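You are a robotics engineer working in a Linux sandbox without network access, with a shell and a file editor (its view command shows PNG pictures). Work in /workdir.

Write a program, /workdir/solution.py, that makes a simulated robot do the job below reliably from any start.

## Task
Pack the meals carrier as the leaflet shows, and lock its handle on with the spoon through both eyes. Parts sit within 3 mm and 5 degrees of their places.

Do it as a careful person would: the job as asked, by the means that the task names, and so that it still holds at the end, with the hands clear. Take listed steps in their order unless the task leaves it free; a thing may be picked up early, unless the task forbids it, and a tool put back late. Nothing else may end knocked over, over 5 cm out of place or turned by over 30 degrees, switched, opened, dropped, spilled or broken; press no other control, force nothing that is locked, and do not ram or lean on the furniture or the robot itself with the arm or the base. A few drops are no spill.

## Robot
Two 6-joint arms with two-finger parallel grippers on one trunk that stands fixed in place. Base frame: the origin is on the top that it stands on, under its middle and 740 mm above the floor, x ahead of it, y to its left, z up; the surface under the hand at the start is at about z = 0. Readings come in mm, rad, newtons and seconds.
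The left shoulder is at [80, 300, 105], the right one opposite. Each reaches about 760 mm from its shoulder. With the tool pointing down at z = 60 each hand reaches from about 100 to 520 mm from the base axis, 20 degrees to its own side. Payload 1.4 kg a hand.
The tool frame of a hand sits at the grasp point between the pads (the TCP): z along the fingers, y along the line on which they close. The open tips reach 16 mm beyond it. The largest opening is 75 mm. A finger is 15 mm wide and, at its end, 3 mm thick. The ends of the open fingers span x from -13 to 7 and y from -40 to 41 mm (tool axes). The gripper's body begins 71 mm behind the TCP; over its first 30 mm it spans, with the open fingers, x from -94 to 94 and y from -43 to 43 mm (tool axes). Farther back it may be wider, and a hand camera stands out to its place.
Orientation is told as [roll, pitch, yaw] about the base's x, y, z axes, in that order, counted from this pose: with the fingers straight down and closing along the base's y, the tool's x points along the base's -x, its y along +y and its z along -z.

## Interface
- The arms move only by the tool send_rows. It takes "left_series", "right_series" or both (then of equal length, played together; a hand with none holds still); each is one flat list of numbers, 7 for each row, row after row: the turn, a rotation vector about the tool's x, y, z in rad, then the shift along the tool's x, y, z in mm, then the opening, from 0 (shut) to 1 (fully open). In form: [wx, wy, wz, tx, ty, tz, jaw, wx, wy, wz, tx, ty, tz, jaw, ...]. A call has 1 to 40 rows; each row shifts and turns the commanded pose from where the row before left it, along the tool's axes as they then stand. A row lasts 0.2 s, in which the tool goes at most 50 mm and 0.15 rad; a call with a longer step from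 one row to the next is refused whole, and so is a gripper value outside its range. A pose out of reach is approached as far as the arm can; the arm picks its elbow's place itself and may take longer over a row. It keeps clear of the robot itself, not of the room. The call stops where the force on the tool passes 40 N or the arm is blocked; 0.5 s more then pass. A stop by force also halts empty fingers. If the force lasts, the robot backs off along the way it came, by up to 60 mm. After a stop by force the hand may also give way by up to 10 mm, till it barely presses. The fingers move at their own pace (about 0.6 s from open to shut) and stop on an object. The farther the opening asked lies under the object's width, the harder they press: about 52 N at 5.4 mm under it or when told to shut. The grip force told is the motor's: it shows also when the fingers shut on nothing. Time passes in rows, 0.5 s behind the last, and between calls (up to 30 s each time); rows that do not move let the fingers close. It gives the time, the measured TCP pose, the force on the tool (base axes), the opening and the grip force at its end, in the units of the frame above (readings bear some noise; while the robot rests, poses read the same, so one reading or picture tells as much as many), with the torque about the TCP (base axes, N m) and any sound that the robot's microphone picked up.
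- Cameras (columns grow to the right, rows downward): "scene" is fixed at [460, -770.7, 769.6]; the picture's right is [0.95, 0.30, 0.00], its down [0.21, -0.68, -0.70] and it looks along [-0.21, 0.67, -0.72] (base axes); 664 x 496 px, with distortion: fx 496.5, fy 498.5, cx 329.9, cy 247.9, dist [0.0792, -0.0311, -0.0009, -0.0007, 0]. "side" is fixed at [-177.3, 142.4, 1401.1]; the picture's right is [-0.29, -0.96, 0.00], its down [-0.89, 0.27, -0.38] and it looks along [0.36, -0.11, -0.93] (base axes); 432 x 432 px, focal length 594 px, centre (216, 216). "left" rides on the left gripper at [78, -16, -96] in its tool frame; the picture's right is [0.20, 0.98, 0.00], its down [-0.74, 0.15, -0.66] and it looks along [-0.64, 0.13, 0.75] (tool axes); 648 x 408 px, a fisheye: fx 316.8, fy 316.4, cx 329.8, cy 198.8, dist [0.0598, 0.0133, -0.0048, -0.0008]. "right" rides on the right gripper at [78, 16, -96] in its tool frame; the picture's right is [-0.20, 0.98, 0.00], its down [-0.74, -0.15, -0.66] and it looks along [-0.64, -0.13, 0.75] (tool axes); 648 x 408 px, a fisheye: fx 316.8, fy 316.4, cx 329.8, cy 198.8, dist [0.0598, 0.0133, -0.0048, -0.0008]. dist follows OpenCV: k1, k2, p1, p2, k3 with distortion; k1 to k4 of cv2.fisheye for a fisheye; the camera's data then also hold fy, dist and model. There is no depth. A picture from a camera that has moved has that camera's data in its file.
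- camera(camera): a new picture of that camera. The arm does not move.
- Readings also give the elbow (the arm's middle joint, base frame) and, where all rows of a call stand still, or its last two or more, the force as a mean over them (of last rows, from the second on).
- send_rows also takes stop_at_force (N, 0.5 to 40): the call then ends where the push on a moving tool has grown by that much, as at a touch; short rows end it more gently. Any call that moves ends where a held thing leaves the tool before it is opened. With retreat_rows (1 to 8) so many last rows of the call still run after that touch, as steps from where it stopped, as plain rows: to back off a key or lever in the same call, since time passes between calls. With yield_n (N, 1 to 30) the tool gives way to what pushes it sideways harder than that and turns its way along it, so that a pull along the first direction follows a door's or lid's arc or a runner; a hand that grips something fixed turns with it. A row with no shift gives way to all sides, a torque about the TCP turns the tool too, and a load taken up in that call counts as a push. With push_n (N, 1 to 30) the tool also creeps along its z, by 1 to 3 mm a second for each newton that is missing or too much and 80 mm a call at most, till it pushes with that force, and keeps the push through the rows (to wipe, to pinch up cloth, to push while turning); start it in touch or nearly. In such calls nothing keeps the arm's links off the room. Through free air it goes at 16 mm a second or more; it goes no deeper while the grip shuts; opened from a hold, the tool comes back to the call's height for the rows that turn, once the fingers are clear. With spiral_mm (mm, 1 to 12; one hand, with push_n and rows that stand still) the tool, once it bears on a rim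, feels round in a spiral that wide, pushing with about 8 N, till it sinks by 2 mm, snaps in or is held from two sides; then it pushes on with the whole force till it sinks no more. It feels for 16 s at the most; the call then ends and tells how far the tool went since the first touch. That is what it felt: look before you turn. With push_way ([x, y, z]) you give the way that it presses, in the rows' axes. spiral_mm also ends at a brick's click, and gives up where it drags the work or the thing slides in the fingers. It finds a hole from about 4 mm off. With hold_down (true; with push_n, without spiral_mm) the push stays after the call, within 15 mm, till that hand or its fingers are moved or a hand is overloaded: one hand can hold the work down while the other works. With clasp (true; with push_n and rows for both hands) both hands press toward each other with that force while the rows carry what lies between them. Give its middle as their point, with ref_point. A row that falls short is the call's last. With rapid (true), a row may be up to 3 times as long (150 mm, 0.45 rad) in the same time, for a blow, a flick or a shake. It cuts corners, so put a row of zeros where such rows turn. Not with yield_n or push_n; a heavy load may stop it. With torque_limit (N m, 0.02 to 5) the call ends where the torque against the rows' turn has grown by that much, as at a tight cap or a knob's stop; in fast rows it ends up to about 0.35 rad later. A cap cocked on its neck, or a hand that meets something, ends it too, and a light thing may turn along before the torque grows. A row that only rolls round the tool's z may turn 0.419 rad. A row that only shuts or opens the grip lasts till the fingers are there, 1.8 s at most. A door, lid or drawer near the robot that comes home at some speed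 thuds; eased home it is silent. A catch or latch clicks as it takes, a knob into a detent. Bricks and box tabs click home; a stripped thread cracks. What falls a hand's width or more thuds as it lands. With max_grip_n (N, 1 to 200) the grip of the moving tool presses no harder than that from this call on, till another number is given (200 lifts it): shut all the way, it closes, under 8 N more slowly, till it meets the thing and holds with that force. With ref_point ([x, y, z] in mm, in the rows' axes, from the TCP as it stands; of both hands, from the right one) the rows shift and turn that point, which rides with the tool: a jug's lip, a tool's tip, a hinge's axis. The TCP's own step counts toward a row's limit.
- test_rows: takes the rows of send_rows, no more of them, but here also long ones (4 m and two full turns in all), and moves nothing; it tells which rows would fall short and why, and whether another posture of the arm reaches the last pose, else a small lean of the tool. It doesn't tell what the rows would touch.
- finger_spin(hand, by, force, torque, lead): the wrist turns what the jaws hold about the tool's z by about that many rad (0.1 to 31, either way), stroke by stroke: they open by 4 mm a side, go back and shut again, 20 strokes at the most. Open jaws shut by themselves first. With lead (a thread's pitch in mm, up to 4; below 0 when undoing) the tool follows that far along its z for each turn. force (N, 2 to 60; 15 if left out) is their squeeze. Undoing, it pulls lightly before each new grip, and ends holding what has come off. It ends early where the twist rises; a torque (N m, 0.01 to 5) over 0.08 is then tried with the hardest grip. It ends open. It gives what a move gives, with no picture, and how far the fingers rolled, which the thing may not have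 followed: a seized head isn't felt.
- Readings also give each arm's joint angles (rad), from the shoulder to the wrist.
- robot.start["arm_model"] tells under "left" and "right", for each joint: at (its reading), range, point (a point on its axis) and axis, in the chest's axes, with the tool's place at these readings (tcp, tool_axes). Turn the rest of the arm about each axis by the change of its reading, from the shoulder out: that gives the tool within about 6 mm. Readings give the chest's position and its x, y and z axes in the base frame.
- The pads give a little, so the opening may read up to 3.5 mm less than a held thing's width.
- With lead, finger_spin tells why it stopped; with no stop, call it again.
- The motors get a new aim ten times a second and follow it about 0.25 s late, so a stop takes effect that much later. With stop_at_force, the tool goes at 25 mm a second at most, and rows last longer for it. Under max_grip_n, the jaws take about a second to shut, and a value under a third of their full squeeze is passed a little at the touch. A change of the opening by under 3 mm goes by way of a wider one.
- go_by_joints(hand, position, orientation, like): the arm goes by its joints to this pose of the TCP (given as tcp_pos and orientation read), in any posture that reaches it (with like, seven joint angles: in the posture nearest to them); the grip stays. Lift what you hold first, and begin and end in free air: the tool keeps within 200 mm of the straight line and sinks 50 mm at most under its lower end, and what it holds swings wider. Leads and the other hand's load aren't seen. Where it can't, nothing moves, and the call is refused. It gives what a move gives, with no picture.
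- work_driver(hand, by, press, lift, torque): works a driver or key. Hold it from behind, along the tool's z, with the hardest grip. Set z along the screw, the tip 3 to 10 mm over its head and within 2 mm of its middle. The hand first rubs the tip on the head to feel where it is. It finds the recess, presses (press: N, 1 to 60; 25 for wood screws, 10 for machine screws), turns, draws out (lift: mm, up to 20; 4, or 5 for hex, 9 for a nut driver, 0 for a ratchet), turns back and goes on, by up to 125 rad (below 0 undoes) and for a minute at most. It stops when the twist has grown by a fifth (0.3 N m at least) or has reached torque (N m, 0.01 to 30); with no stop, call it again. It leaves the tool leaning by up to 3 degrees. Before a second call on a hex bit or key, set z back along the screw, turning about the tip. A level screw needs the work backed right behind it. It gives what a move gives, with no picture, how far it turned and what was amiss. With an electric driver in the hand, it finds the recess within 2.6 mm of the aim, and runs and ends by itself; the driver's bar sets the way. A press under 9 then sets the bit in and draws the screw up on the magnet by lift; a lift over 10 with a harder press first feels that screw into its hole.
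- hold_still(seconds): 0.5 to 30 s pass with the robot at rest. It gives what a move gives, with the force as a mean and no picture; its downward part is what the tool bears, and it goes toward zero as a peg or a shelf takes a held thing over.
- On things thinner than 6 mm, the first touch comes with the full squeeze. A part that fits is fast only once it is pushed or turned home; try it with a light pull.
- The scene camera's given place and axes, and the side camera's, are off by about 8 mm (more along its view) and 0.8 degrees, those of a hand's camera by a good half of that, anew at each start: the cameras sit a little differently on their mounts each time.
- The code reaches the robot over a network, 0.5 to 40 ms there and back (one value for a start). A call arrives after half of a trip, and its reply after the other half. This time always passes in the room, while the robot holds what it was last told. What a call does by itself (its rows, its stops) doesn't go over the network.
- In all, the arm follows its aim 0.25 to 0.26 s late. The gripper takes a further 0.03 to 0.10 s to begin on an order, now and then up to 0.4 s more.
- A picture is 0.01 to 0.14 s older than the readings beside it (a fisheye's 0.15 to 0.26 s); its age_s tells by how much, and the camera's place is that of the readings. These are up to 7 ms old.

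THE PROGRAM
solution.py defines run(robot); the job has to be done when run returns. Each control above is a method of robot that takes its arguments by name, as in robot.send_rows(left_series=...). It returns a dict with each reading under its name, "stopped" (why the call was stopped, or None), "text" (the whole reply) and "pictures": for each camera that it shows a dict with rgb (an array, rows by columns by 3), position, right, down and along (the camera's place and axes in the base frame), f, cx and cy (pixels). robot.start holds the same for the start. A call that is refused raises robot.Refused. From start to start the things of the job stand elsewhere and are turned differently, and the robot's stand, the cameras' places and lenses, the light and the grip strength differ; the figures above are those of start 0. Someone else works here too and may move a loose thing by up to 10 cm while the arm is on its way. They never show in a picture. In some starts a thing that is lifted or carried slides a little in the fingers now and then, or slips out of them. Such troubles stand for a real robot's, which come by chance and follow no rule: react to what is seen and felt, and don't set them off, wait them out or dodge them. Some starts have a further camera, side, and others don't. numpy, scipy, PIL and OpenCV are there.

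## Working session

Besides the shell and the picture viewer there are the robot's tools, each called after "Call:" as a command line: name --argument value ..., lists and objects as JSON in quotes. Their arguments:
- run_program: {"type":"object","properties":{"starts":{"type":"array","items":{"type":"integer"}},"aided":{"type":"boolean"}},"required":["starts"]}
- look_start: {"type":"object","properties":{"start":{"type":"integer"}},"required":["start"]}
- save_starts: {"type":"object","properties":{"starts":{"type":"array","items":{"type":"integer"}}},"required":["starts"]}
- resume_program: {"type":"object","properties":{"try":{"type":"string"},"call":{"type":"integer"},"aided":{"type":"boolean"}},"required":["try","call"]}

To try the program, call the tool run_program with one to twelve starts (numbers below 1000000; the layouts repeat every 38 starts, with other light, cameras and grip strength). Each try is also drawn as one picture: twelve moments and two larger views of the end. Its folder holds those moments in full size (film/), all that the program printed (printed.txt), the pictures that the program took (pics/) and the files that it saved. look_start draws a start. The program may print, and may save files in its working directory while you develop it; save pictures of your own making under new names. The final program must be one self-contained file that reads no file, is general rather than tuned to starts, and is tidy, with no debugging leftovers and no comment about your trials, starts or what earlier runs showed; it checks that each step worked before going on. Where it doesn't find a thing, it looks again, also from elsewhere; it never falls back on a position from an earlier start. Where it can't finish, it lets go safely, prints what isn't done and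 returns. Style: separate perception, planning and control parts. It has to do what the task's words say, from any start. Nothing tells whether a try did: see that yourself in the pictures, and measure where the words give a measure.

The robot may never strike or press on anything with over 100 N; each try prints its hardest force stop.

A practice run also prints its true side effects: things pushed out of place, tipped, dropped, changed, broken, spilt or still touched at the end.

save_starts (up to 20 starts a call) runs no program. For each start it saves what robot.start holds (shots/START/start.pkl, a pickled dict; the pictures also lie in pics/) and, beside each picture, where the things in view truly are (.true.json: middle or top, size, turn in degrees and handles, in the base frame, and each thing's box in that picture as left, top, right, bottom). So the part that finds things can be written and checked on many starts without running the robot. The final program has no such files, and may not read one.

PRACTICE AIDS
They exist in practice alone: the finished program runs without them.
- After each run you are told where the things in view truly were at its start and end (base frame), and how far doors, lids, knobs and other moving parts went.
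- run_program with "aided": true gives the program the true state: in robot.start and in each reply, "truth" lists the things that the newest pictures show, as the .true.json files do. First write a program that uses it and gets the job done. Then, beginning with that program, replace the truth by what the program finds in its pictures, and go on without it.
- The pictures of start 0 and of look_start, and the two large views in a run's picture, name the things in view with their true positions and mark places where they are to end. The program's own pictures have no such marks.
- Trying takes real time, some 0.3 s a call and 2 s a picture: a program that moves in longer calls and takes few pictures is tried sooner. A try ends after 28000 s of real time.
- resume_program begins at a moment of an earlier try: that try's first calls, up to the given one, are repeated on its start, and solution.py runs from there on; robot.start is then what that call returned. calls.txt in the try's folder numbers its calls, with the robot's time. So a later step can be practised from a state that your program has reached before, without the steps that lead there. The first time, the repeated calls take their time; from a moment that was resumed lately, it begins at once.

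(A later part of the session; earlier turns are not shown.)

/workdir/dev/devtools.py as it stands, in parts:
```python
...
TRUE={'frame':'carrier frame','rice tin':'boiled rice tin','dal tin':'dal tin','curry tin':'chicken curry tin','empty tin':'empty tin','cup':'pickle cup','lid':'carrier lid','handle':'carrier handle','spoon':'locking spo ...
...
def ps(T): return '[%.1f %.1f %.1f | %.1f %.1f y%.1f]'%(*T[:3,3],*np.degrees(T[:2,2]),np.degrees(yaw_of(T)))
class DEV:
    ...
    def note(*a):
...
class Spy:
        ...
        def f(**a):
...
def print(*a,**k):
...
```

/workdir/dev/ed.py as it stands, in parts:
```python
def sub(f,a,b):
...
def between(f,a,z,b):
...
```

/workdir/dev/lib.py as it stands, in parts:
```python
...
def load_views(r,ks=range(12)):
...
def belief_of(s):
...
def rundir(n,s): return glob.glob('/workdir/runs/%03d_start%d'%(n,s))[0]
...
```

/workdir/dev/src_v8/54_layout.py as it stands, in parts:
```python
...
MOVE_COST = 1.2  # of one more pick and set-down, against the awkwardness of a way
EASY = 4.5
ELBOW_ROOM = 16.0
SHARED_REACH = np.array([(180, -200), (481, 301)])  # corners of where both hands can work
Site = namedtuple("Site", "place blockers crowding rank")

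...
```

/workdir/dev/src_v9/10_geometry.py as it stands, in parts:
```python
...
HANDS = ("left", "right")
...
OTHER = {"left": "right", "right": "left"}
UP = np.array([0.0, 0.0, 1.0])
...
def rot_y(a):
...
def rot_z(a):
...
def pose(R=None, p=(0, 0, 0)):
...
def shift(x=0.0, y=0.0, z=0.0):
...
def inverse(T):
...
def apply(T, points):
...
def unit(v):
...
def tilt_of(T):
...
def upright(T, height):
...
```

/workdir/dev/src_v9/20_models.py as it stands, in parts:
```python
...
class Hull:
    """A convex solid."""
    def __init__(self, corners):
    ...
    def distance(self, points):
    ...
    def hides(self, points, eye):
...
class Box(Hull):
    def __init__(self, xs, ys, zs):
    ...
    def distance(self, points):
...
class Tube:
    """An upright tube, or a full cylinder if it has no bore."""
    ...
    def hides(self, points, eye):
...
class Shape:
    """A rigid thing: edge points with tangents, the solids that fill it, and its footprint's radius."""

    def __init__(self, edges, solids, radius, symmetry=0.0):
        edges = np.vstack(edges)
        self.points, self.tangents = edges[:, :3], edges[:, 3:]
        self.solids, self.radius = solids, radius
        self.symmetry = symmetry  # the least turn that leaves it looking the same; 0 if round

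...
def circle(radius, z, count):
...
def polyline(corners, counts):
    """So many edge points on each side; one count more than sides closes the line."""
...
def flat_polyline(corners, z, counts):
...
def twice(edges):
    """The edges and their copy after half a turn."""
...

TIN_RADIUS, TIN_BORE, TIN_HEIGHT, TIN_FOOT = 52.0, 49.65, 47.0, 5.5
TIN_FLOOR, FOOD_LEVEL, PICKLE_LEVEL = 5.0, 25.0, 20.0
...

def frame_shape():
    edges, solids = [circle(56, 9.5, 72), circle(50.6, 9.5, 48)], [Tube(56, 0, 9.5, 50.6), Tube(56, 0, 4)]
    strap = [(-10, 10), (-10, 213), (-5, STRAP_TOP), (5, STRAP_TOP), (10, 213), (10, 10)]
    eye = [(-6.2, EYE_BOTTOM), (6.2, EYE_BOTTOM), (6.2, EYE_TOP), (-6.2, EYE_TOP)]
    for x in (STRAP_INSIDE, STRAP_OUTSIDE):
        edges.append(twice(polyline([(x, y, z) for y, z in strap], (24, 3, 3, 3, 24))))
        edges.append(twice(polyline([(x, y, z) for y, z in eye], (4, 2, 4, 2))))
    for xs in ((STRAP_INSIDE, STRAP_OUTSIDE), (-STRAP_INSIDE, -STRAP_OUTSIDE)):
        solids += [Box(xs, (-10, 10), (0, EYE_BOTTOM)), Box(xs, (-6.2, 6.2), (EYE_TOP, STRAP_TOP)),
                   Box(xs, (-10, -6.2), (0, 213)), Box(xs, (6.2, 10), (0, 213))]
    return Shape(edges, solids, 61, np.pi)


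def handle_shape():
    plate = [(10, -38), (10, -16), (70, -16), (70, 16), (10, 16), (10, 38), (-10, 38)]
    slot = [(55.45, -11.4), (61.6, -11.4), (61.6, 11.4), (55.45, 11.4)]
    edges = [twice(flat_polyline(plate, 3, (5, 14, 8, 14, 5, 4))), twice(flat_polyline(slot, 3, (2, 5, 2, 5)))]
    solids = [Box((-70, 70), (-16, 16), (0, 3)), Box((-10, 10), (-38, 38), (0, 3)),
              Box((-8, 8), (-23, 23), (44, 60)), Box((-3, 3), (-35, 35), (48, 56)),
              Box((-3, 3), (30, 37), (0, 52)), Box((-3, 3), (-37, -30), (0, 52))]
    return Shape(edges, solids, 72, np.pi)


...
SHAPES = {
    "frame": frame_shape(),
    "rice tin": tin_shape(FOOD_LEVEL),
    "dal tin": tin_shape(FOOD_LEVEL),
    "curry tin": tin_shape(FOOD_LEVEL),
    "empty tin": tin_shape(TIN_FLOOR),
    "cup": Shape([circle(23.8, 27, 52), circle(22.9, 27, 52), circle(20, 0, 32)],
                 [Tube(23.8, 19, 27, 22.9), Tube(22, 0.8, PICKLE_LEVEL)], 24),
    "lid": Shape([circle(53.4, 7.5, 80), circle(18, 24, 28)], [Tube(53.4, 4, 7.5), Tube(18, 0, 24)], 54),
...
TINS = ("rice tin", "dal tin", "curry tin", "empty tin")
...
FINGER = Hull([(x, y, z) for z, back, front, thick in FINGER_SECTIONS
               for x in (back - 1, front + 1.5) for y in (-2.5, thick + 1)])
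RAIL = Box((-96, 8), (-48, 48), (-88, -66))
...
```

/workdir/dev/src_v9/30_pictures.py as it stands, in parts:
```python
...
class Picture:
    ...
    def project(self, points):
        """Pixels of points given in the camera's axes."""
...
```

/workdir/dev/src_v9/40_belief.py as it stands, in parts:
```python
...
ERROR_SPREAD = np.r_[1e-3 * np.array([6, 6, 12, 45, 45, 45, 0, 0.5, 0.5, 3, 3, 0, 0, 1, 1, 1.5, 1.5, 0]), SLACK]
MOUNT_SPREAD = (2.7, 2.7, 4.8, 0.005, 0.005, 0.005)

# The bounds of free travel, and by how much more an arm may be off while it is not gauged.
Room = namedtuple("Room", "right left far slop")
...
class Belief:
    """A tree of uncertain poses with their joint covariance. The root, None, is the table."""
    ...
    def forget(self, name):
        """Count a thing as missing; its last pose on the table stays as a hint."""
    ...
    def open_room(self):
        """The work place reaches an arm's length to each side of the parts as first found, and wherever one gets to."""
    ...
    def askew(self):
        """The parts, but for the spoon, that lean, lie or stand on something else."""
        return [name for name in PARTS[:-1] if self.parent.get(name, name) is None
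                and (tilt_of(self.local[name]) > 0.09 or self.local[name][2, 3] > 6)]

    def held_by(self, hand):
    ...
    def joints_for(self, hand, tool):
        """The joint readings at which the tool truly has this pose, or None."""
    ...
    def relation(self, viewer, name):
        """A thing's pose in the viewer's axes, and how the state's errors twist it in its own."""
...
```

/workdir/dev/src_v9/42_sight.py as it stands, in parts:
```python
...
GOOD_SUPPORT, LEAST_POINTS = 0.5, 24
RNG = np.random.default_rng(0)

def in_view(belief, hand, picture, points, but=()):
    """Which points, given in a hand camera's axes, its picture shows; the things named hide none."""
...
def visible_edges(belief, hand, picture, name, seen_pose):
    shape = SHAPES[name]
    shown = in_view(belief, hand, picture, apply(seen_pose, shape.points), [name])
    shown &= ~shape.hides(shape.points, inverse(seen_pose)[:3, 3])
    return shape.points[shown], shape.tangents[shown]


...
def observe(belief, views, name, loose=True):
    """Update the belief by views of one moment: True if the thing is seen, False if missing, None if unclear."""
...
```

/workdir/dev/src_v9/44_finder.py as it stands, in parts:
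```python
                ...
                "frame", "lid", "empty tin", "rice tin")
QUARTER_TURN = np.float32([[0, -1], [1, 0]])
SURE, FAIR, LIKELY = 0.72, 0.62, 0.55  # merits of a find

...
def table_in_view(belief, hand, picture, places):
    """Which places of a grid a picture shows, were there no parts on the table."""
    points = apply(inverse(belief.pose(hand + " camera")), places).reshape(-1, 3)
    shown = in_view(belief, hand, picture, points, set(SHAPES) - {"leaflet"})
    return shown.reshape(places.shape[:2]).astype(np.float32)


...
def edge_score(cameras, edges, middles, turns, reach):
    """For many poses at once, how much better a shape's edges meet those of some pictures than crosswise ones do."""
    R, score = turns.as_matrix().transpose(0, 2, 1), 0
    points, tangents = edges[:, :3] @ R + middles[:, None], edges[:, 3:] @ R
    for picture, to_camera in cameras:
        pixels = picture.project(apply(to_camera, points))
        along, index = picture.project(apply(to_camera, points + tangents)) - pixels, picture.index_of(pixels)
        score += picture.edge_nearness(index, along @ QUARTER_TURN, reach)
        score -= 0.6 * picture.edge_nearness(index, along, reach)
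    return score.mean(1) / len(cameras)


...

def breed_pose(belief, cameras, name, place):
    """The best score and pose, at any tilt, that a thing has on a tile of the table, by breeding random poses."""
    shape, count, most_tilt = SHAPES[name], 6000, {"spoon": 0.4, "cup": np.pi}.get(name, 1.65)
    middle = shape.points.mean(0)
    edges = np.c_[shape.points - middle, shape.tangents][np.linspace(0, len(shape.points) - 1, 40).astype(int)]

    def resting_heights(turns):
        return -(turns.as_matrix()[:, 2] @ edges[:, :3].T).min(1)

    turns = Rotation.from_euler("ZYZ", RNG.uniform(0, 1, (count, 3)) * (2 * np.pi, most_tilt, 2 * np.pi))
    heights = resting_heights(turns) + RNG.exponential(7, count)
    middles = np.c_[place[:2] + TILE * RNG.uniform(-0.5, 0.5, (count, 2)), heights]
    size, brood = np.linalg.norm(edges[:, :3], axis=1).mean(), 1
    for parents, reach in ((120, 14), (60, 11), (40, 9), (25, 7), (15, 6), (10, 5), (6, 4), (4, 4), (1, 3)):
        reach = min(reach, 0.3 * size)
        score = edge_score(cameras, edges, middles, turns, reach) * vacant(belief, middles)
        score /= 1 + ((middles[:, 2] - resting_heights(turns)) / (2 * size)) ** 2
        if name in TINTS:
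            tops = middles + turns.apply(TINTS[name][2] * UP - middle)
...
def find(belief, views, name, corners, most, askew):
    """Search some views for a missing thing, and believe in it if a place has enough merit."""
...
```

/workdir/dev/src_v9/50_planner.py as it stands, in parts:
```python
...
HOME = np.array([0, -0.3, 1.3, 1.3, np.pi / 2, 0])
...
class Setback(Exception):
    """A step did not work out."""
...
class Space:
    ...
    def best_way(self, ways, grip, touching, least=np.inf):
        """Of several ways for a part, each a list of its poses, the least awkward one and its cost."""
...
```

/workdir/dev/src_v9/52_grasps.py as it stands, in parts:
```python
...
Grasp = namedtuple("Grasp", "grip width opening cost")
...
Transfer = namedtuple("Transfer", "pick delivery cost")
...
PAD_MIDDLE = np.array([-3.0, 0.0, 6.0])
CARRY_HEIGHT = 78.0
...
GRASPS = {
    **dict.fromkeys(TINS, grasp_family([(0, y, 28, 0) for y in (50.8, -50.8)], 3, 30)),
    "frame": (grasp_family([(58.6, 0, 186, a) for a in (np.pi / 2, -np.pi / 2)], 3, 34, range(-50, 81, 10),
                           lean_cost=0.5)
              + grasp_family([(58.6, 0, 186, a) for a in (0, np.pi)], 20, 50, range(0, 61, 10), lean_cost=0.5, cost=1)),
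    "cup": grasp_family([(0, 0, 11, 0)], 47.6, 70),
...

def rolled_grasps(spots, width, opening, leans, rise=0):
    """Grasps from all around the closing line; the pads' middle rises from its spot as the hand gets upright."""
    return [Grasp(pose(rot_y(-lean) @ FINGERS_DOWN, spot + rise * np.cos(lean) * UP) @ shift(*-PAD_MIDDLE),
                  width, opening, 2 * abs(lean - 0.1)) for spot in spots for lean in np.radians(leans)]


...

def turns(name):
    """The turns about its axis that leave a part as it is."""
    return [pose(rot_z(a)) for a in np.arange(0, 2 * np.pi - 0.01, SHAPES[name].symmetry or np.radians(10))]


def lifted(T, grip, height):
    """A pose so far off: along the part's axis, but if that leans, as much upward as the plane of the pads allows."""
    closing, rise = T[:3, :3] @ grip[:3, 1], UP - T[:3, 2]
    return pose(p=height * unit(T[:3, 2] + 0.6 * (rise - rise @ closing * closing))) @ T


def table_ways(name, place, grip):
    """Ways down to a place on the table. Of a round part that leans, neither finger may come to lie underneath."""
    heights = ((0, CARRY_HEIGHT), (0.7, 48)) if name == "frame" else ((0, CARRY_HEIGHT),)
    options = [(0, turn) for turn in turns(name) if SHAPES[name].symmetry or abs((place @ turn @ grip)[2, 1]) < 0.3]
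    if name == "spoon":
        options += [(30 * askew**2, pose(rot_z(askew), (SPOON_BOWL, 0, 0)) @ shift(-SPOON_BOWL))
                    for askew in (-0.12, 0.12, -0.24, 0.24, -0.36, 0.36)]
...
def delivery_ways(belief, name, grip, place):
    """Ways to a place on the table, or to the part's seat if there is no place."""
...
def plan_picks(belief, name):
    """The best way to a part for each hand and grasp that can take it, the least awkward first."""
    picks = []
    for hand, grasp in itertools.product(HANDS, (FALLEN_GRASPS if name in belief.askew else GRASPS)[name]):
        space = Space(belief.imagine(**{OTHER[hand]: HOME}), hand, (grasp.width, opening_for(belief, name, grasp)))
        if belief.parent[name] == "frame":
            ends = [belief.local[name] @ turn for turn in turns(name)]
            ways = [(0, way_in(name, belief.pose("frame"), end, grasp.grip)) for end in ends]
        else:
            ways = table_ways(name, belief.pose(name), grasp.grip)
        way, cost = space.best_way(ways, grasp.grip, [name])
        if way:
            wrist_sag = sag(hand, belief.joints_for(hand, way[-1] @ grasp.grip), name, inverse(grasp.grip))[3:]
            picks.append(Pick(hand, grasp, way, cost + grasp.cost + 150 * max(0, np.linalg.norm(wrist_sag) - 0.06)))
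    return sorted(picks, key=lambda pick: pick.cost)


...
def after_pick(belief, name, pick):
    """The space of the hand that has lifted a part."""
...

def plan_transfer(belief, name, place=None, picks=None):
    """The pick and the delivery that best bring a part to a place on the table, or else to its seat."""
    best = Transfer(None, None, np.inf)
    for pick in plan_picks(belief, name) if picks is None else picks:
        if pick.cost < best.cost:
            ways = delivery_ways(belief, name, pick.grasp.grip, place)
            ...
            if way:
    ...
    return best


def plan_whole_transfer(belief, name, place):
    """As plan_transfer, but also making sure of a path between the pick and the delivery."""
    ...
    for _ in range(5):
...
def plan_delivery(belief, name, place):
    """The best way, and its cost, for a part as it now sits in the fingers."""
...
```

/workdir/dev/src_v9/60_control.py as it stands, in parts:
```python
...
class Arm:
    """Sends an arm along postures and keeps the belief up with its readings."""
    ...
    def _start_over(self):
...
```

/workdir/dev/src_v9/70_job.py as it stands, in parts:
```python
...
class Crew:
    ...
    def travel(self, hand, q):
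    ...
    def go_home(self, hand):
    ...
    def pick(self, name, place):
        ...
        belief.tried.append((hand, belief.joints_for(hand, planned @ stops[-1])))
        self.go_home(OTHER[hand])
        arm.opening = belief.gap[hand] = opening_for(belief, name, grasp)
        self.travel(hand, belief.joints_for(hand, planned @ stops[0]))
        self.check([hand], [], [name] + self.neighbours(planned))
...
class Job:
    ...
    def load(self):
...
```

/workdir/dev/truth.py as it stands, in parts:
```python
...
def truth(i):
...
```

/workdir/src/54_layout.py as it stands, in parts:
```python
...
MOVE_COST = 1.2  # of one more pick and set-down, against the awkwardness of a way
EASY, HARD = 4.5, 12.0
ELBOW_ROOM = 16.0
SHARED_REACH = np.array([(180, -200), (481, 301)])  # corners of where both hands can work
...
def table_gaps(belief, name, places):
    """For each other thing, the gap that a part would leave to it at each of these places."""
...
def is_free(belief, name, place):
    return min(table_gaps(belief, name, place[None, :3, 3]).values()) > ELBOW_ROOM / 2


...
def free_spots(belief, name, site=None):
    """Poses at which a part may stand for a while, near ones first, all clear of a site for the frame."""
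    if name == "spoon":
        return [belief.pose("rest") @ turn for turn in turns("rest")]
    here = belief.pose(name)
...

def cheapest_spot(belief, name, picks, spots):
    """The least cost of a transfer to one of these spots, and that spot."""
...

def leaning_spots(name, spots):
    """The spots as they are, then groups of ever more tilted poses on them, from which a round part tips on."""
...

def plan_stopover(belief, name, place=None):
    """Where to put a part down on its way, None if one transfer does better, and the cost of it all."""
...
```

View /workdir/dev/a.png

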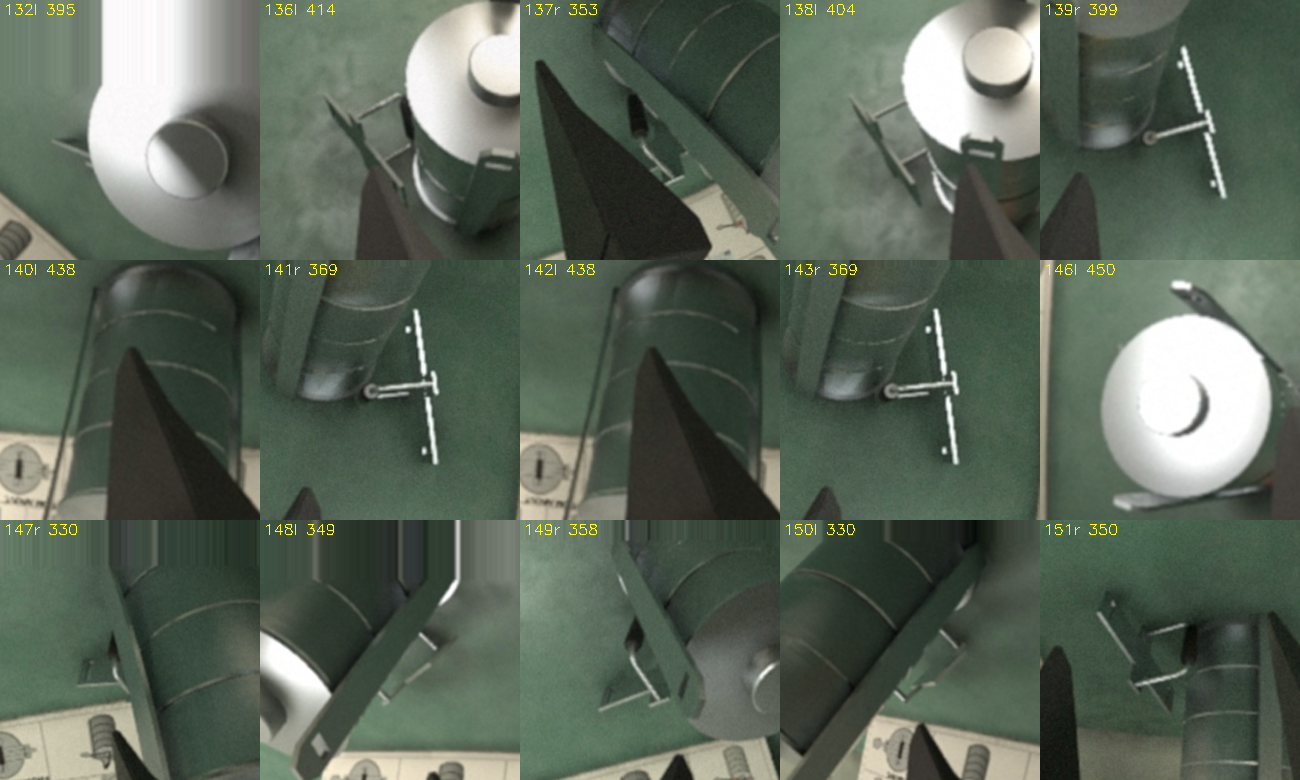

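```bash
cd /workdir && export OMP_NUM_THREADS=1 OPENBLAS_NUM_THREADS=1 && cat > dev/t2.py <<'E'
exec(open('/workdir/dev/ed.py').read())
M='src/20_models.py'
sub(M,'''        self.points, self.tangents = edges[:, :3], edges[:, 3:]
''','''        self.points, self.tangents = edges[:, :3], edges[:, 3:]
        self.fallen = np.vstack([rods(edges, [0]), *fallen])  # all that tells it from other things when it lies
''')
sub(M,'def __init__(self, edges, solids, radius, symmetry=0.0):','def __init__(self, edges, solids, radius, symmetry=0.0, fallen=()):')
sub(M,'''TIN_RADIUS, TIN_BORE, TIN_HEIGHT''','''def rods(edges, offsets):
    """Edges that are seen so far to the side of these lines, as the outline of something round is."""
    return np.vstack([np.c_[edges, np.full(len(edges), offset)] for offset in offsets])


def rod_outline(points, tangents, offsets, eye):
    return points + offsets * unit(np.cross(tangents, eye - points))


TIN_RADIUS, TIN_BORE, TIN_HEIGHT''')
sub(M,'''    return Shape(edges, solids, 61, np.pi)''','''    return Shape(edges, solids, 61, np.pi, [rods(circle(56, 0, 72), [0])])''')
sub(M,'''    solids = [Box((-70, 70), (-16, 16), (0, 3)), Box((-10, 10), (-38, 38), (0, 3)),
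              Box((-8, 8), (-23, 23), (44, 60)), Box((-3, 3), (-35, 35), (48, 56)),
              Box((-3, 3), (30, 37), (0, 52)), Box((-3, 3), (-37, -30), (0, 52))]
    return Shape(edges, solids, 72, np.pi)''','''    solids = [Box((-70, 70), (-16, 16), (0, 3)), Box((-10, 10), (-38, 38), (0, 3)), Box((-3, 3), (-35, 35), (48, 56)),
              Box((-2, 2), (31, 35), (0, 52)), Box((-2, 2), (-35, -31), (0, 52)),
              Hull([(x, y, 52 + z) for x, z in circle(8, 0, 8)[:, :2] for y in (-23, 23)])]
    fallen = [rods(twice(flat_polyline(plate, 0, (4, 10, 6, 10, 4, 3))), [0]),
              rods(twice(polyline([(0, 33, 5), (0, 33, 42)], [16])), (-3, 3)),
              rods(polyline([(0, -22, 52), (0, 22, 52)], [24]), (-8, 8))]
    return Shape(edges, solids, 72, np.pi, fallen)''')
sub(M,'''    "cup": Shape([circle(23.8, 27, 52), circle(22.9, 27, 52), circle(20, 0, 32)],
                 [Tube(23.8, 19, 27, 22.9), Tube(22, 0.8, PICKLE_LEVEL)], 24),''','''    "cup": cup_shape(),''')
sub(M,'''def frame_shape():''','''def cup_shape():
    return Shape([circle(23.8, 27, 52), circle(22.9, 27, 52)],
                 [Tube(23.8, 19, 27, 22.9), Tube(22, 8, PICKLE_LEVEL), Tube(20, 0, 8)], 24,
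                 fallen=[rods(circle(20, 0, 40), [0])])


def frame_shape():''')
sub('src/42_sight.py','''    shape = SHAPES[name]
    shown = in_view(belief, hand, picture, apply(seen_pose, shape.points), [name])
    shown &= ~shape.hides(shape.points, inverse(seen_pose)[:3, 3])
    return shape.points[shown], shape.tangents[shown]
''','''    shape, eye = SHAPES[name], inverse(seen_pose)[:3, 3]
    points, tangents = shape.points, shape.tangents
    if tilt_of(belief.pose(hand + " camera") @ seen_pose) > FALLEN:
        points, tangents, offsets = np.hsplit(shape.fallen, (3, 6))
        points = rod_outline(points, tangents, offsets, eye)
    shown = in_view(belief, hand, picture, apply(seen_pose, points), [name]) & ~shape.hides(points, eye)
    return points[shown], tangents[shown]
''')
sub('src/42_sight.py','RNG = np','FALLEN = 0.35  # the tilt from which on more edges are needed to know a thing\nRNG = np')
E
python dev/t2.py; cat > dev/t.py <<'E'
exec(open('/workdir/dev/lib.py').read())
DEV.quiet=True;ims=[]
for st in (161,165,166,167):
    r=rundir(26,st);F=pickle.load(open(r+'/log.pkl','rb'))[2]
    a=[f[0] for f in F if f[2]=='handle' and f[3] is None][-2]
    c=[f[0] for f in F if f[2]=='handle' and f[3]=='frame'][4]
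    for k in (a-1,c):
        (v,),(s,)=load_views(r,[k]);b=belief_of(s);FALLEN=.35;observe(b,[v],'handle');FALLEN=-1
        T=b.relation(v.hand+' camera','handle')[0];P,_=visible_edges(b,v.hand,v.picture,'handle',T)
        cc=v.picture.project(apply(T,(0,0,30)));z=330/(317*110/np.linalg.norm(apply(T,(0,0,30))))
        im=cv2.warpAffine(v.picture.rgb,np.array([[z,0,165-z*cc[0]],[0,z,165-z*cc[1]]]),(330,330),flags=cv2.INTER_CUBIC)
        for p in (v.picture.project(apply(T,P))-cc)*z+165: cv2.circle(im,tuple(np.rint(p).astype(int).tolist()),1,(255,255,0),-1)
        ims.append(im)
cv2.imwrite('dev/a.png',np.vstack([np.hstack(ims[:4]),np.hstack(ims[4:])])[...,::-1])
E
python dev/t.py
```

```text
(no output)
```

View /workdir/dev/a.png

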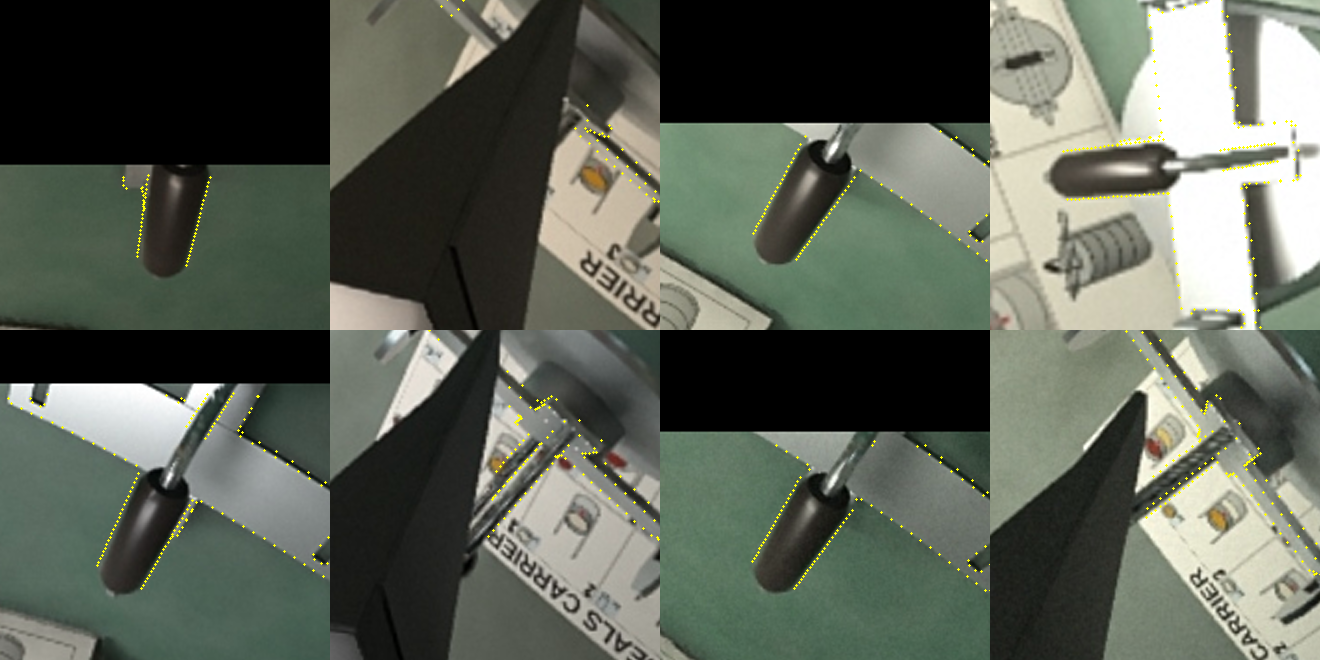

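```bash
cd /workdir && export OMP_NUM_THREADS=1 OPENBLAS_NUM_THREADS=1 && cat > dev/t2.py <<'E'
exec(open('/workdir/dev/ed.py').read())
M='src/20_models.py';F='src/44_finder.py'
sub(M,'(-3, 3)),\n              rods(polyline','(-2.6, 2.6)),\n              rods(polyline')
sub(M,'[24]), (-8, 8))]','[24]), (-7.9, 7.9))]')
sub(F,'''    """Which places of a grid a picture shows, were there no parts on the table."""
''','''    """Which places of a grid a picture shows past the robot, the leaflet and the packed tins."""
    tall = {"leaflet", *(name for name in TINS if belief.parent.get(name) == "frame")}
''')
sub(F,'set(SHAPES) - {"leaflet"})','set(SHAPES) - tall)')
sub(F,'''    points, tangents = edges[:, :3] @ R + middles[:, None], edges[:, 3:] @ R
    for picture, to_camera in cameras:
''','''    lines, tangents = edges[:, :3] @ R + middles[:, None], edges[:, 3:6] @ R
    for picture, to_camera in cameras:
        points = rod_outline(lines, tangents, edges[:, 6:], inverse(to_camera)[:3, 3]) if edges[:, 6].any() else lines
''')
between(F,'def breed_pose','    heights = resting_heights','''def random_turns(corners, count, most_tilt):
    """Orientations of a thing with these corners about its middle; in half of them it rests on a face."""
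    planes, ups = ConvexHull(corners, qhull_options="QJ").equations, unit(RNG.normal(size=(count, 3)))
    ups[::2] = -planes[(ups[::2] @ planes[:, :3].T / planes[:, 3]).argmax(1), :3]
    yaws, tilts = RNG.uniform(0, 2 * np.pi, count), np.arccos(ups[:, 2].clip(-1, 1)) % most_tilt
    return Rotation.from_euler("ZYZ", np.c_[yaws, tilts, np.arctan2(ups[:, 1], -ups[:, 0])])


def breed_pose(belief, cameras, name, place):
    """The best score and pose, at any tilt, that a thing has on a tile of the table, by breeding random poses."""
    edges, count = SHAPES[name].fallen, 6000
    edges, middle = edges[np.linspace(0, len(edges) - 1, 40).astype(int)], edges[:, :3].mean(0)
    edges[:, :3] -= middle

    def resting_heights(turns):
        return -(turns.as_matrix()[:, 2] @ edges[:, :3].T).min(1)

    turns = random_turns(SHAPES[name].fallen[:, :3] - middle, count, MOST_TILT.get(name, 1.8))
''')
sub(F,'QUARTER_TURN = ','MOST_TILT = {"spoon": 0.4, "cup": 3.2, "handle": 3.2}\nQUARTER_TURN = ')
E
python dev/t2.py; cat > dev/falltest.py <<'E'
exec(open('/workdir/dev/lib.py').read())
CASES={'h1':(26,163,range(134,142),'handle'),'h2':(26,163,range(144,152),'handle'),'c1':(24,145,range(148,156),'cup'),'c2':(25,153,range(20,28),'cup'),'f1':(26,107,range(20,32),'frame'),'f2':(26,107,range(42,50),'frame')}
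for key in sys.argv[1:]:
    n,s,ks,name=CASES[key];r=rundir(n,s)
    V,S=load_views(r,ks);b=belief_of(S[-1]);last=np.array([S[-1]['truth'][TRUE[name]]['centre'][:2]])+RNG.uniform(-50,50,2);c=np.array([last.min(0)-220,last.max(0)+220]);b.forget(name)
    t=time.time();find(b,V,name,c,FAIR,True);print(key,time.time()-t,b.missing,*((ps(b.local[name]),tilt_of(b.local[name])) if name in b.things else ()))
    if name in b.things: pickle.dump((dict(b.__dict__,room=tuple(b.room)),name),open('dev/fall_%s.pkl'%key,'wb'))
E
python dev/falltest.py h1 h2 c1 > dev/o1 2>&1 & python dev/falltest.py c2 f1 f2; wait; cat dev/o1
```

```text
  guess cup s0.37 (406,6) m0.75
c2 5.715745210647583 [] [406.7 6.0 28.0 | -0.5 -0.4 y17.8] 3.129854948729273
  guess frame s0.47 (173,377) m0.60 t0.40 f-1.78/53
  guess frame s0.35 (163,438) m0.37 t0.79 f0.41/17
  guess frame s0.31 (141,501) m0.00
  guess frame s0.28 (203,82) m0.00
  guess frame s0.27 (462,133) m0.00
  guess frame s0.26 (56,253) m0.29 t0.78 f-0.89/9
f1 6.469878911972046 ['frame', 'rice tin']
  guess frame s0.26 (139,495) m0.00
  guess frame s0.23 (170,372) m0.63 t0.49 f-0.86/25
  guess frame s0.23 (153,-48) m0.00
  guess frame s0.22 (425,102) m0.00
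  guess frame s0.22 (70,308) m0.00
  guess frame s0.18 (197,114) m0.35 t0.55 f-1.40/9
f2 4.464924573898315 [] [171.6 378.0 53.2 | 4.3 -56.8 y-174.8] 1.6849139970123805
  guess handle s0.36 (412,84) m0.67
  guess handle s0.30 (550,-95) m0.00
  guess handle s0.29 (543,4) m0.00
  guess handle s0.28 (533,20) m0.00
  guess handle s0.27 (531,157) m0.00
  guess handle s0.25 (536,133) m0.00
h1 7.481979608535767 [] [411.6 83.5 39.7 | -49.1 -28.4 y123.1] 1.709799900585858
  guess handle s0.32 (520,78) m0.00
  guess handle s0.28 (522,115) m0.00
  guess handle s0.27 (412,84) m0.59
  guess handle s0.25 (534,-29) m0.44
  guess handle s0.19 (267,345) m0.00
  guess handle s0.19 (380,121) m0.00
h2 7.377145528793335 ['handle']
  guess cup s0.41 (-29,15) m0.00
  guess cup s0.39 (167,28) m0.70 t0.51 f-0.88/29
  guess cup s0.28 (159,30) m0.70 t0.50 f-0.93/30
  guess cup s0.24 (84,-223) m0.00
  guess cup s0.19 (175,27) m0.36 t0.63 f-1.65/15
  guess cup s0.19 (408,153) m0.00
c1 6.209929466247559 [] [166.2 29.9 20.0 | -53.9 -18.7 y-73.1] 1.476449715637255
```

```bash
cd /workdir && export OMP_NUM_THREADS=1 OPENBLAS_NUM_THREADS=1 && grep -h " grip " runs/026_*/trace.txt | awk '{print $4}' | sort -n | awk '$1>38' | tr '\n' ' '; cat > dev/t2.py <<'E'
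exec(open('/workdir/dev/ed.py').read())
M='src/20_models.py';F='src/44_finder.py';G='src/52_grasps.py';L='src/54_layout.py';J='src/70_job.py'
sub(F,'0.72, 0.62, 0.55','0.72, 0.58, 0.55')
between(G,'def rolled_grasps','def turns','''def pinches(name, spots, closing, width, opening, cost=1.0):
    """Grasps from all around a closing line through each spot, but for those at which the hand would meet the part."""
    edges, grasps = SHAPES[name].fallen, []
    axes = np.roll(np.eye(3), "yzx".index(closing), 0)
    flips = (0, np.pi) if np.array(spots)[:, :2].any() else (0,)
    for spot, flip, roll in itertools.product(spots, flips, np.radians(range(0, 360, 10))):
        grip = pose(axes @ rot_z(flip) @ rot_y(roll), spot) @ shift(*-PAD_MIDDLE)
        points = apply(inverse(grip), edges[:, :3])
        points[:, 1] = np.abs(points[:, 1])
        distances = [FINGER.distance(points - (0, gap / 2, 0)) for gap in np.linspace(width + 12, opening, 4)]
        if (np.min([*distances, RAIL.distance(points) - 5], 0) > np.abs(edges[:, 6])).all():
            grasps.append(Grasp(grip, width, opening, cost))
    return grasps


# Further grasps for a part that leans or lies.
FALLEN_GRASPS = {
    **dict.fromkeys(TINS, pinches("empty tin", [(0, 50.8, 39)], "y", 3, 30)),
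    "frame": pinches("frame", [(58.6, 0, 115), (58.6, 0, 155)], "x", 3, 34),
    "cup": pinches("cup", [(0, 0, 6), (0, 0, 13.5)], "y", 44.5, 70),
    "lid": pinches("lid", [(0, 0, 23)], "y", 36, 60),
    "handle": (pinches("handle", [(0, y, 52) for y in (-10, 10)], "x", 16, 44)
               + pinches("handle", [(48, 0, 1.5)], "y", 32, 56)
               + pinches("handle", [(40, y, 1.5) for y in (-8, 8)], "z", 3, 26, cost=2)),
}


''')
between(G,'def lifted','    if name == "spoon":\n        options','''def lifted(T, grip, height):
    """A pose so far above another. From a part that leans, the hand goes up and back along the plane of its pads."""
    _, closing, along = (T @ grip)[:3, :3].T
    return pose(p=height * unit(UP - (closing[2] * closing + 0.7 * along) * (tilt_of(T) > LEVEL))) @ T


def table_ways(name, place, grip):
    """Ways down to a place on the table. Neither finger should come to lie under a part that leans."""
    heights = ((0, CARRY_HEIGHT), (0.7, 48)) if name == "frame" else ((0, CARRY_HEIGHT),)
    slopes = [(abs((place @ turn @ grip)[2, 1]) * (tilt_of(place) > LEVEL), turn) for turn in turns(name)]
    options = [(8 * slope**2, turn) for slope, turn in slopes if SHAPES[name].symmetry or slope < 0.3]
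''')
sub(G,'''    picks = []
    for hand, grasp in itertools.product(HANDS, (FALLEN_GRASPS if name in belief.askew else GRASPS)[name]):''','''    picks = []
    for hand, grasp in itertools.product(HANDS, GRASPS[name] + (FALLEN_GRASPS[name] if name in belief.askew else [])):''')
sub('src/40_belief.py','tilt_of(self.local[name]) > 0.09','tilt_of(self.local[name]) > LEVEL')
sub('src/40_belief.py','MOUNT_SPREAD = (2.7, 2.7, 4.8, 0.005, 0.005, 0.005)\n','MOUNT_SPREAD = (2.7, 2.7, 4.8, 0.005, 0.005, 0.005)\nLEVEL = 0.09  # the tilt up to which a part counts as upright\n')
sub(L,'''    return min(table_gaps(belief, name, place[None, :3, 3]).values()) > ELBOW_ROOM / 2
''','''    shadow = apply(place, np.vstack([SHAPES[name].points[::3], (0, 0, 0)])) * (1, 1, 0)
    return np.min(list(table_gaps(belief, name, shadow).values())) + SHAPES[name].radius > ELBOW_ROOM / 2
''')
between(L,'def leaning_spots','def plan_stopover','''def leaning_spots(belief, name, spots):
    """The spots as they are, then groups of ever more tilted poses on some of them; each group with its cost."""
    yield 0.0, spots
    rolls, headings = (0, np.pi / 2) if SHAPES[name].symmetry else (0,), np.radians(range(0, 360, 40))
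    for tilt, cost in TILT_COSTS.items() if name != "spoon" else ():
        poses = []
        for spot, roll, heading in itertools.product(spots[::1 + len(spots) // 8], rolls, headings):
            R = rot_z(heading) @ rot_y(tilt) @ rot_z(roll)
            points = SHAPES[name].fallen[:, :3] @ R.T
            poses.append(spot @ pose(R, -np.r_[points[:, :2].mean(0), points[:, 2].min()]))
        yield cost, [T for T in poses if is_free(belief, name, T)]


def plan_righting(belief, name):
    """A pose on a free spot, as upright as can be, to which one transfer brings a part that is askew, or None."""
    picks, best, least = plan_picks(belief, name)[:40], None, np.inf
    for extra, spots in leaning_spots(belief, name, free_spots(belief, name, upright(belief.pose(name), 0))):
        cost, spot = cheapest_spot(belief, name, picks, spots, least - extra)
        if cost + extra < least:
            best, least = spot, cost + extra
    return best


def plan_parking(belief, name):
    """An easy way down to a free spot for a part that is in the fingers, as upright as can be, or None."""
    best, least = None, np.inf
    for extra, spots in leaning_spots(belief, name, free_spots(belief, name)):
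        for spot, detour in zip(spots, np.linspace(extra, extra + 0.7, len(spots))):
            way, cost = plan_delivery(belief, name, spot) if detour < least else (None, np.inf)
            if cost + detour < least:
                best, least = way, cost + detour
    return best


''')
between(L,'def cheapest_spot','def leaning_spots','''def cheapest_spot(belief, name, picks, spots, worst=np.inf):
    """The least cost of a transfer to one of these spots, and that spot."""
    least, best = np.inf, belief.pose(name)
    for spot, detour in zip(spots, np.linspace(0, 0.7, len(spots))):
        cost = detour + plan_transfer(belief, name, spot, picks, min(least, worst) - detour).cost
        if cost < least:
            least, best = cost, spot
    return least, best


''')
between(G,'def plan_transfer','def plan_whole_transfer','''def plan_transfer(belief, name, place=None, picks=None, worst=np.inf):
    """The pick and the delivery that best bring a part to a place on the table, or else to its seat."""
    best = Transfer(None, None, np.inf)
    for pick in plan_picks(belief, name) if picks is None else picks:
        if pick.cost < worst:
            ways = delivery_ways(belief, name, pick.grasp.grip, place)
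            way, cost = after_pick(belief, name, pick).best_way(ways, pick.grasp.grip, [], worst - pick.cost)
            if way:
                best = Transfer(pick, way, pick.cost + cost)
                worst = best.cost
    return best


''')
sub(L,'EASY, HARD = 4.5, 12.0\n','EASY = 4.5\n# Let go at the lesser tilts, a part tips onto its foot; at the others it has to be taken up once more.\nTILT_COSTS = {0.3: 4, 0.6: 5, 0.85: 7, 1.57: 14, 1.85: 15}\n')
sub(J,'''        self.go_home(OTHER[hand])
        self.travel(hand, belief.joints_for(hand, way[0] @ inverse(belief.local[name])))
''','''        above, down = (belief.joints_for(hand, T @ inverse(belief.local[name])) for T in way)
        belief.tried.append((hand, down))
        self.go_home(OTHER[hand])
        self.travel(hand, above)
''')
E
python dev/t2.py; grep -n "HARD" src/*.py; cat > dev/righttest.py <<'E'
exec(open('/workdir/dev/lib.py').read())
print({n:len(g) for n,g in FALLEN_GRASPS.items()})
def tryit(b,name,label):
    b.joints={h:HOME for h in HANDS};b.tried=[]
    t=time.time();P=plan_picks(b,name);t1=time.time();sp=plan_righting(b,name);t2=time.time()
    if sp is None: print(label,'picks',len(P),'NO PLAN %.0fs'%(t2-t));return
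    try: tr=plan_whole_transfer(b,name,sp)
    except Setback as e: print(label,e);return
    sc=after_pick(b,name,tr.pick).belief;sc.gap[tr.pick.hand]=tr.pick.grasp.width;t3=time.time();w=plan_parking(sc,name)
    print(label,'picks',len(P),'spot',ps(sp),'tilt %.2f'%tilt_of(sp),'cost %.1f/%.1f'%(tr.pick.cost,tr.cost),tr.pick.hand,'w',tr.pick.grasp.width,apply(tr.pick.grasp.grip,PAD_MIDDLE).round(),'tool tilt',[int(180-np.degrees(tilt_of(T@tr.pick.grasp.grip))) for T in (tr.pick.way[-1],tr.delivery[-1])],'park %.2f'%tilt_of(w[-1]) if w else None,'t %.0f %.0f %.0f %.0f'%(t1-t,t2-t1,t3-t2,time.time()-t3),flush=True)
if __name__=='__main__':
  for key in sys.argv[1:]:
    B,name=pickle.load(open('dev/fall_%s.pkl'%key,'rb')) if key[0]!='1' else (pickle.load(open('dev/askew%s.pkl'%key,'rb')),{'107':'frame','132':'empty tin'}[key])
    b=Belief({h:(HOME,75.) for h in HANDS});b.__dict__.update(B,room=Room(*B['room']));b.open_room();tryit(b,name,key)
E
python dev/righttest.py h1 c1 107 > dev/o1 2>&1 & python dev/righttest.py c2 f2 132; wait; cat dev/o1
```

```text
46.0 46.1 46.1 46.1 46.2 46.2 46.2 46.2 46.3 46.4 46.4 46.4 46.5 {'rice tin': 4, 'dal tin': 4, 'curry tin': 4, 'empty tin': 4, 'frame': 92, 'cup': 72, 'lid': 17, 'handle': 219}
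c2 picks 28 spot [284.8 -18.4 30.3 | -43.5 -33.8 y37.8] tilt 1.85 cost 1.4/1.9 left w 44.5 [0. 0. 6.] tool tilt [39, 34] park 1.85 t 1 15 1 1
f2 picks 26 spot [225.0 770.0 0.0 | 0.0 0.0 y125.2] tilt 0.00 cost 1.5/1.5 left w 3 [ 59.   0. 155.] tool tilt [8, 99] park 0.00 t 0 1 1 1
132 picks 20 spot [360.0 -260.6 0.0 | 0.0 0.0 y-175.0] tilt 0.00 cost 0.5/0.5 right w 3 [ 0. 51. 42.] tool tilt [14, 28] park 0.00 t 0 1 0 0
{'rice tin': 4, 'dal tin': 4, 'curry tin': 4, 'empty tin': 4, 'frame': 92, 'cup': 72, 'lid': 17, 'handle': 219}
h1 picks 16 spot [360.6 -105.3 28.5 | -2.3 43.0 y-176.9] tilt 0.85 cost 3.4/7.0 right w 3 [40.  8.  2.] tool tilt [41, 45] park 0.85 t 0 5 0 1
c1 picks 9 spot [225.5 -86.8 15.0 | 42.7 5.2 y6.9] tilt 0.85 cost 2.5/3.0 left w 44.5 [ 0.  0. 14.] tool tilt [9, 41] park 0.85 t 0 6 1 1
107 picks 18 spot [285.0 140.0 0.0 | 0.0 0.0 y-107.3] tilt 0.00 cost 6.5/6.6 right w 20 [ 59.   0. 200.] tool tilt [78, 40] park 0.00 t 0 2 1 1
```

```bash
cd /workdir && export OMP_NUM_THREADS=1 OPENBLAS_NUM_THREADS=1 && python - <<'E'
exec(open('/workdir/dev/ed.py').read())
sub('src/52_grasps.py','for gap in np.linspace(width + 12, opening, 4)]','for gap in (width + 20, opening)]')
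E
cat > dev/drop.py <<'E'
# practice only: open the fingers in mid-carry, to exercise the recovery
_send=Arm._send;_run2=run;DROP=[];DR=None
def send(s,aims):
    n=s.belief.held_by(s.hand)
    if n in DROP and len(aims)>=9:
        DROP.remove(n);k=int(DR.integers(2,len(aims)-4))
        def rows():
            for i,a in enumerate(aims[:k+3]):
                if i==k: s.opening=min(75.,s.belief.gap[s.hand]+14)
                yield a
        _send(s,rows());print('DROP',n,'t=%d'%DEV.t,'row %d/%d'%(k,len(aims)),s.belief.pose(n)[:3,3].round());s._start_over();raise Setback('dropped')
    _send(s,aims)
Arm._send=send
_found=DEV.found
def found(c):
    _found(c);b=c.belief
    DEV.note('TRUE',[(t['name'][-9:],t['centre'],t['tilt']) for t in DEV.truth.values() if t.get('tilt',0)>4 and t['name'] in TRUE.values()],'ASKEW',[(n,ps(b.pose(n)),int(np.degrees(tilt_of(b.pose(n))))) for n in b.askew])
DEV.found=found
def run(robot):
    global DR
    DR=np.random.default_rng(int(robot.start['pictures']['left']['rgb'].sum()))
    DROP.extend(SETS[DR.integers(len(SETS))]);_run2(robot)
SETS=[('cup','handle','spoon'),('lid','handle','spoon'),('empty tin','cup','lid','handle'),('frame','handle','spoon')]
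E
python dev/righttest.py 132; python dev/askewtest.py 132 | tail -2; awk 'length>120 && !/# DEV$/' src/*.py; python build.py final && python dev/unused.py; python build.py dev dev/drop.py
```

```text
{'rice tin': 12, 'dal tin': 12, 'curry tin': 12, 'empty tin': 12, 'frame': 92, 'cup': 72, 'lid': 17, 'handle': 219}
132 picks 24 spot [360.0 -260.6 0.0 | 0.0 0.0 y-175.0] tilt 0.00 cost 0.5/0.5 right w 3 [ 0. 51. 42.] tool tilt [14, 28] park 0.00 t 0 1 1 0
empty tin [495.4 -122.0 13.3 | 0.4 16.8 y142.2] [ 495.6  -115.01   36.29]
spoon [501.2 -217.8 -8.6 | 3.7 9.7 y-112.0] [ 502.81 -213.78   14.96]
final 2576 lines
unused ['run']
dev 2709 lines
```

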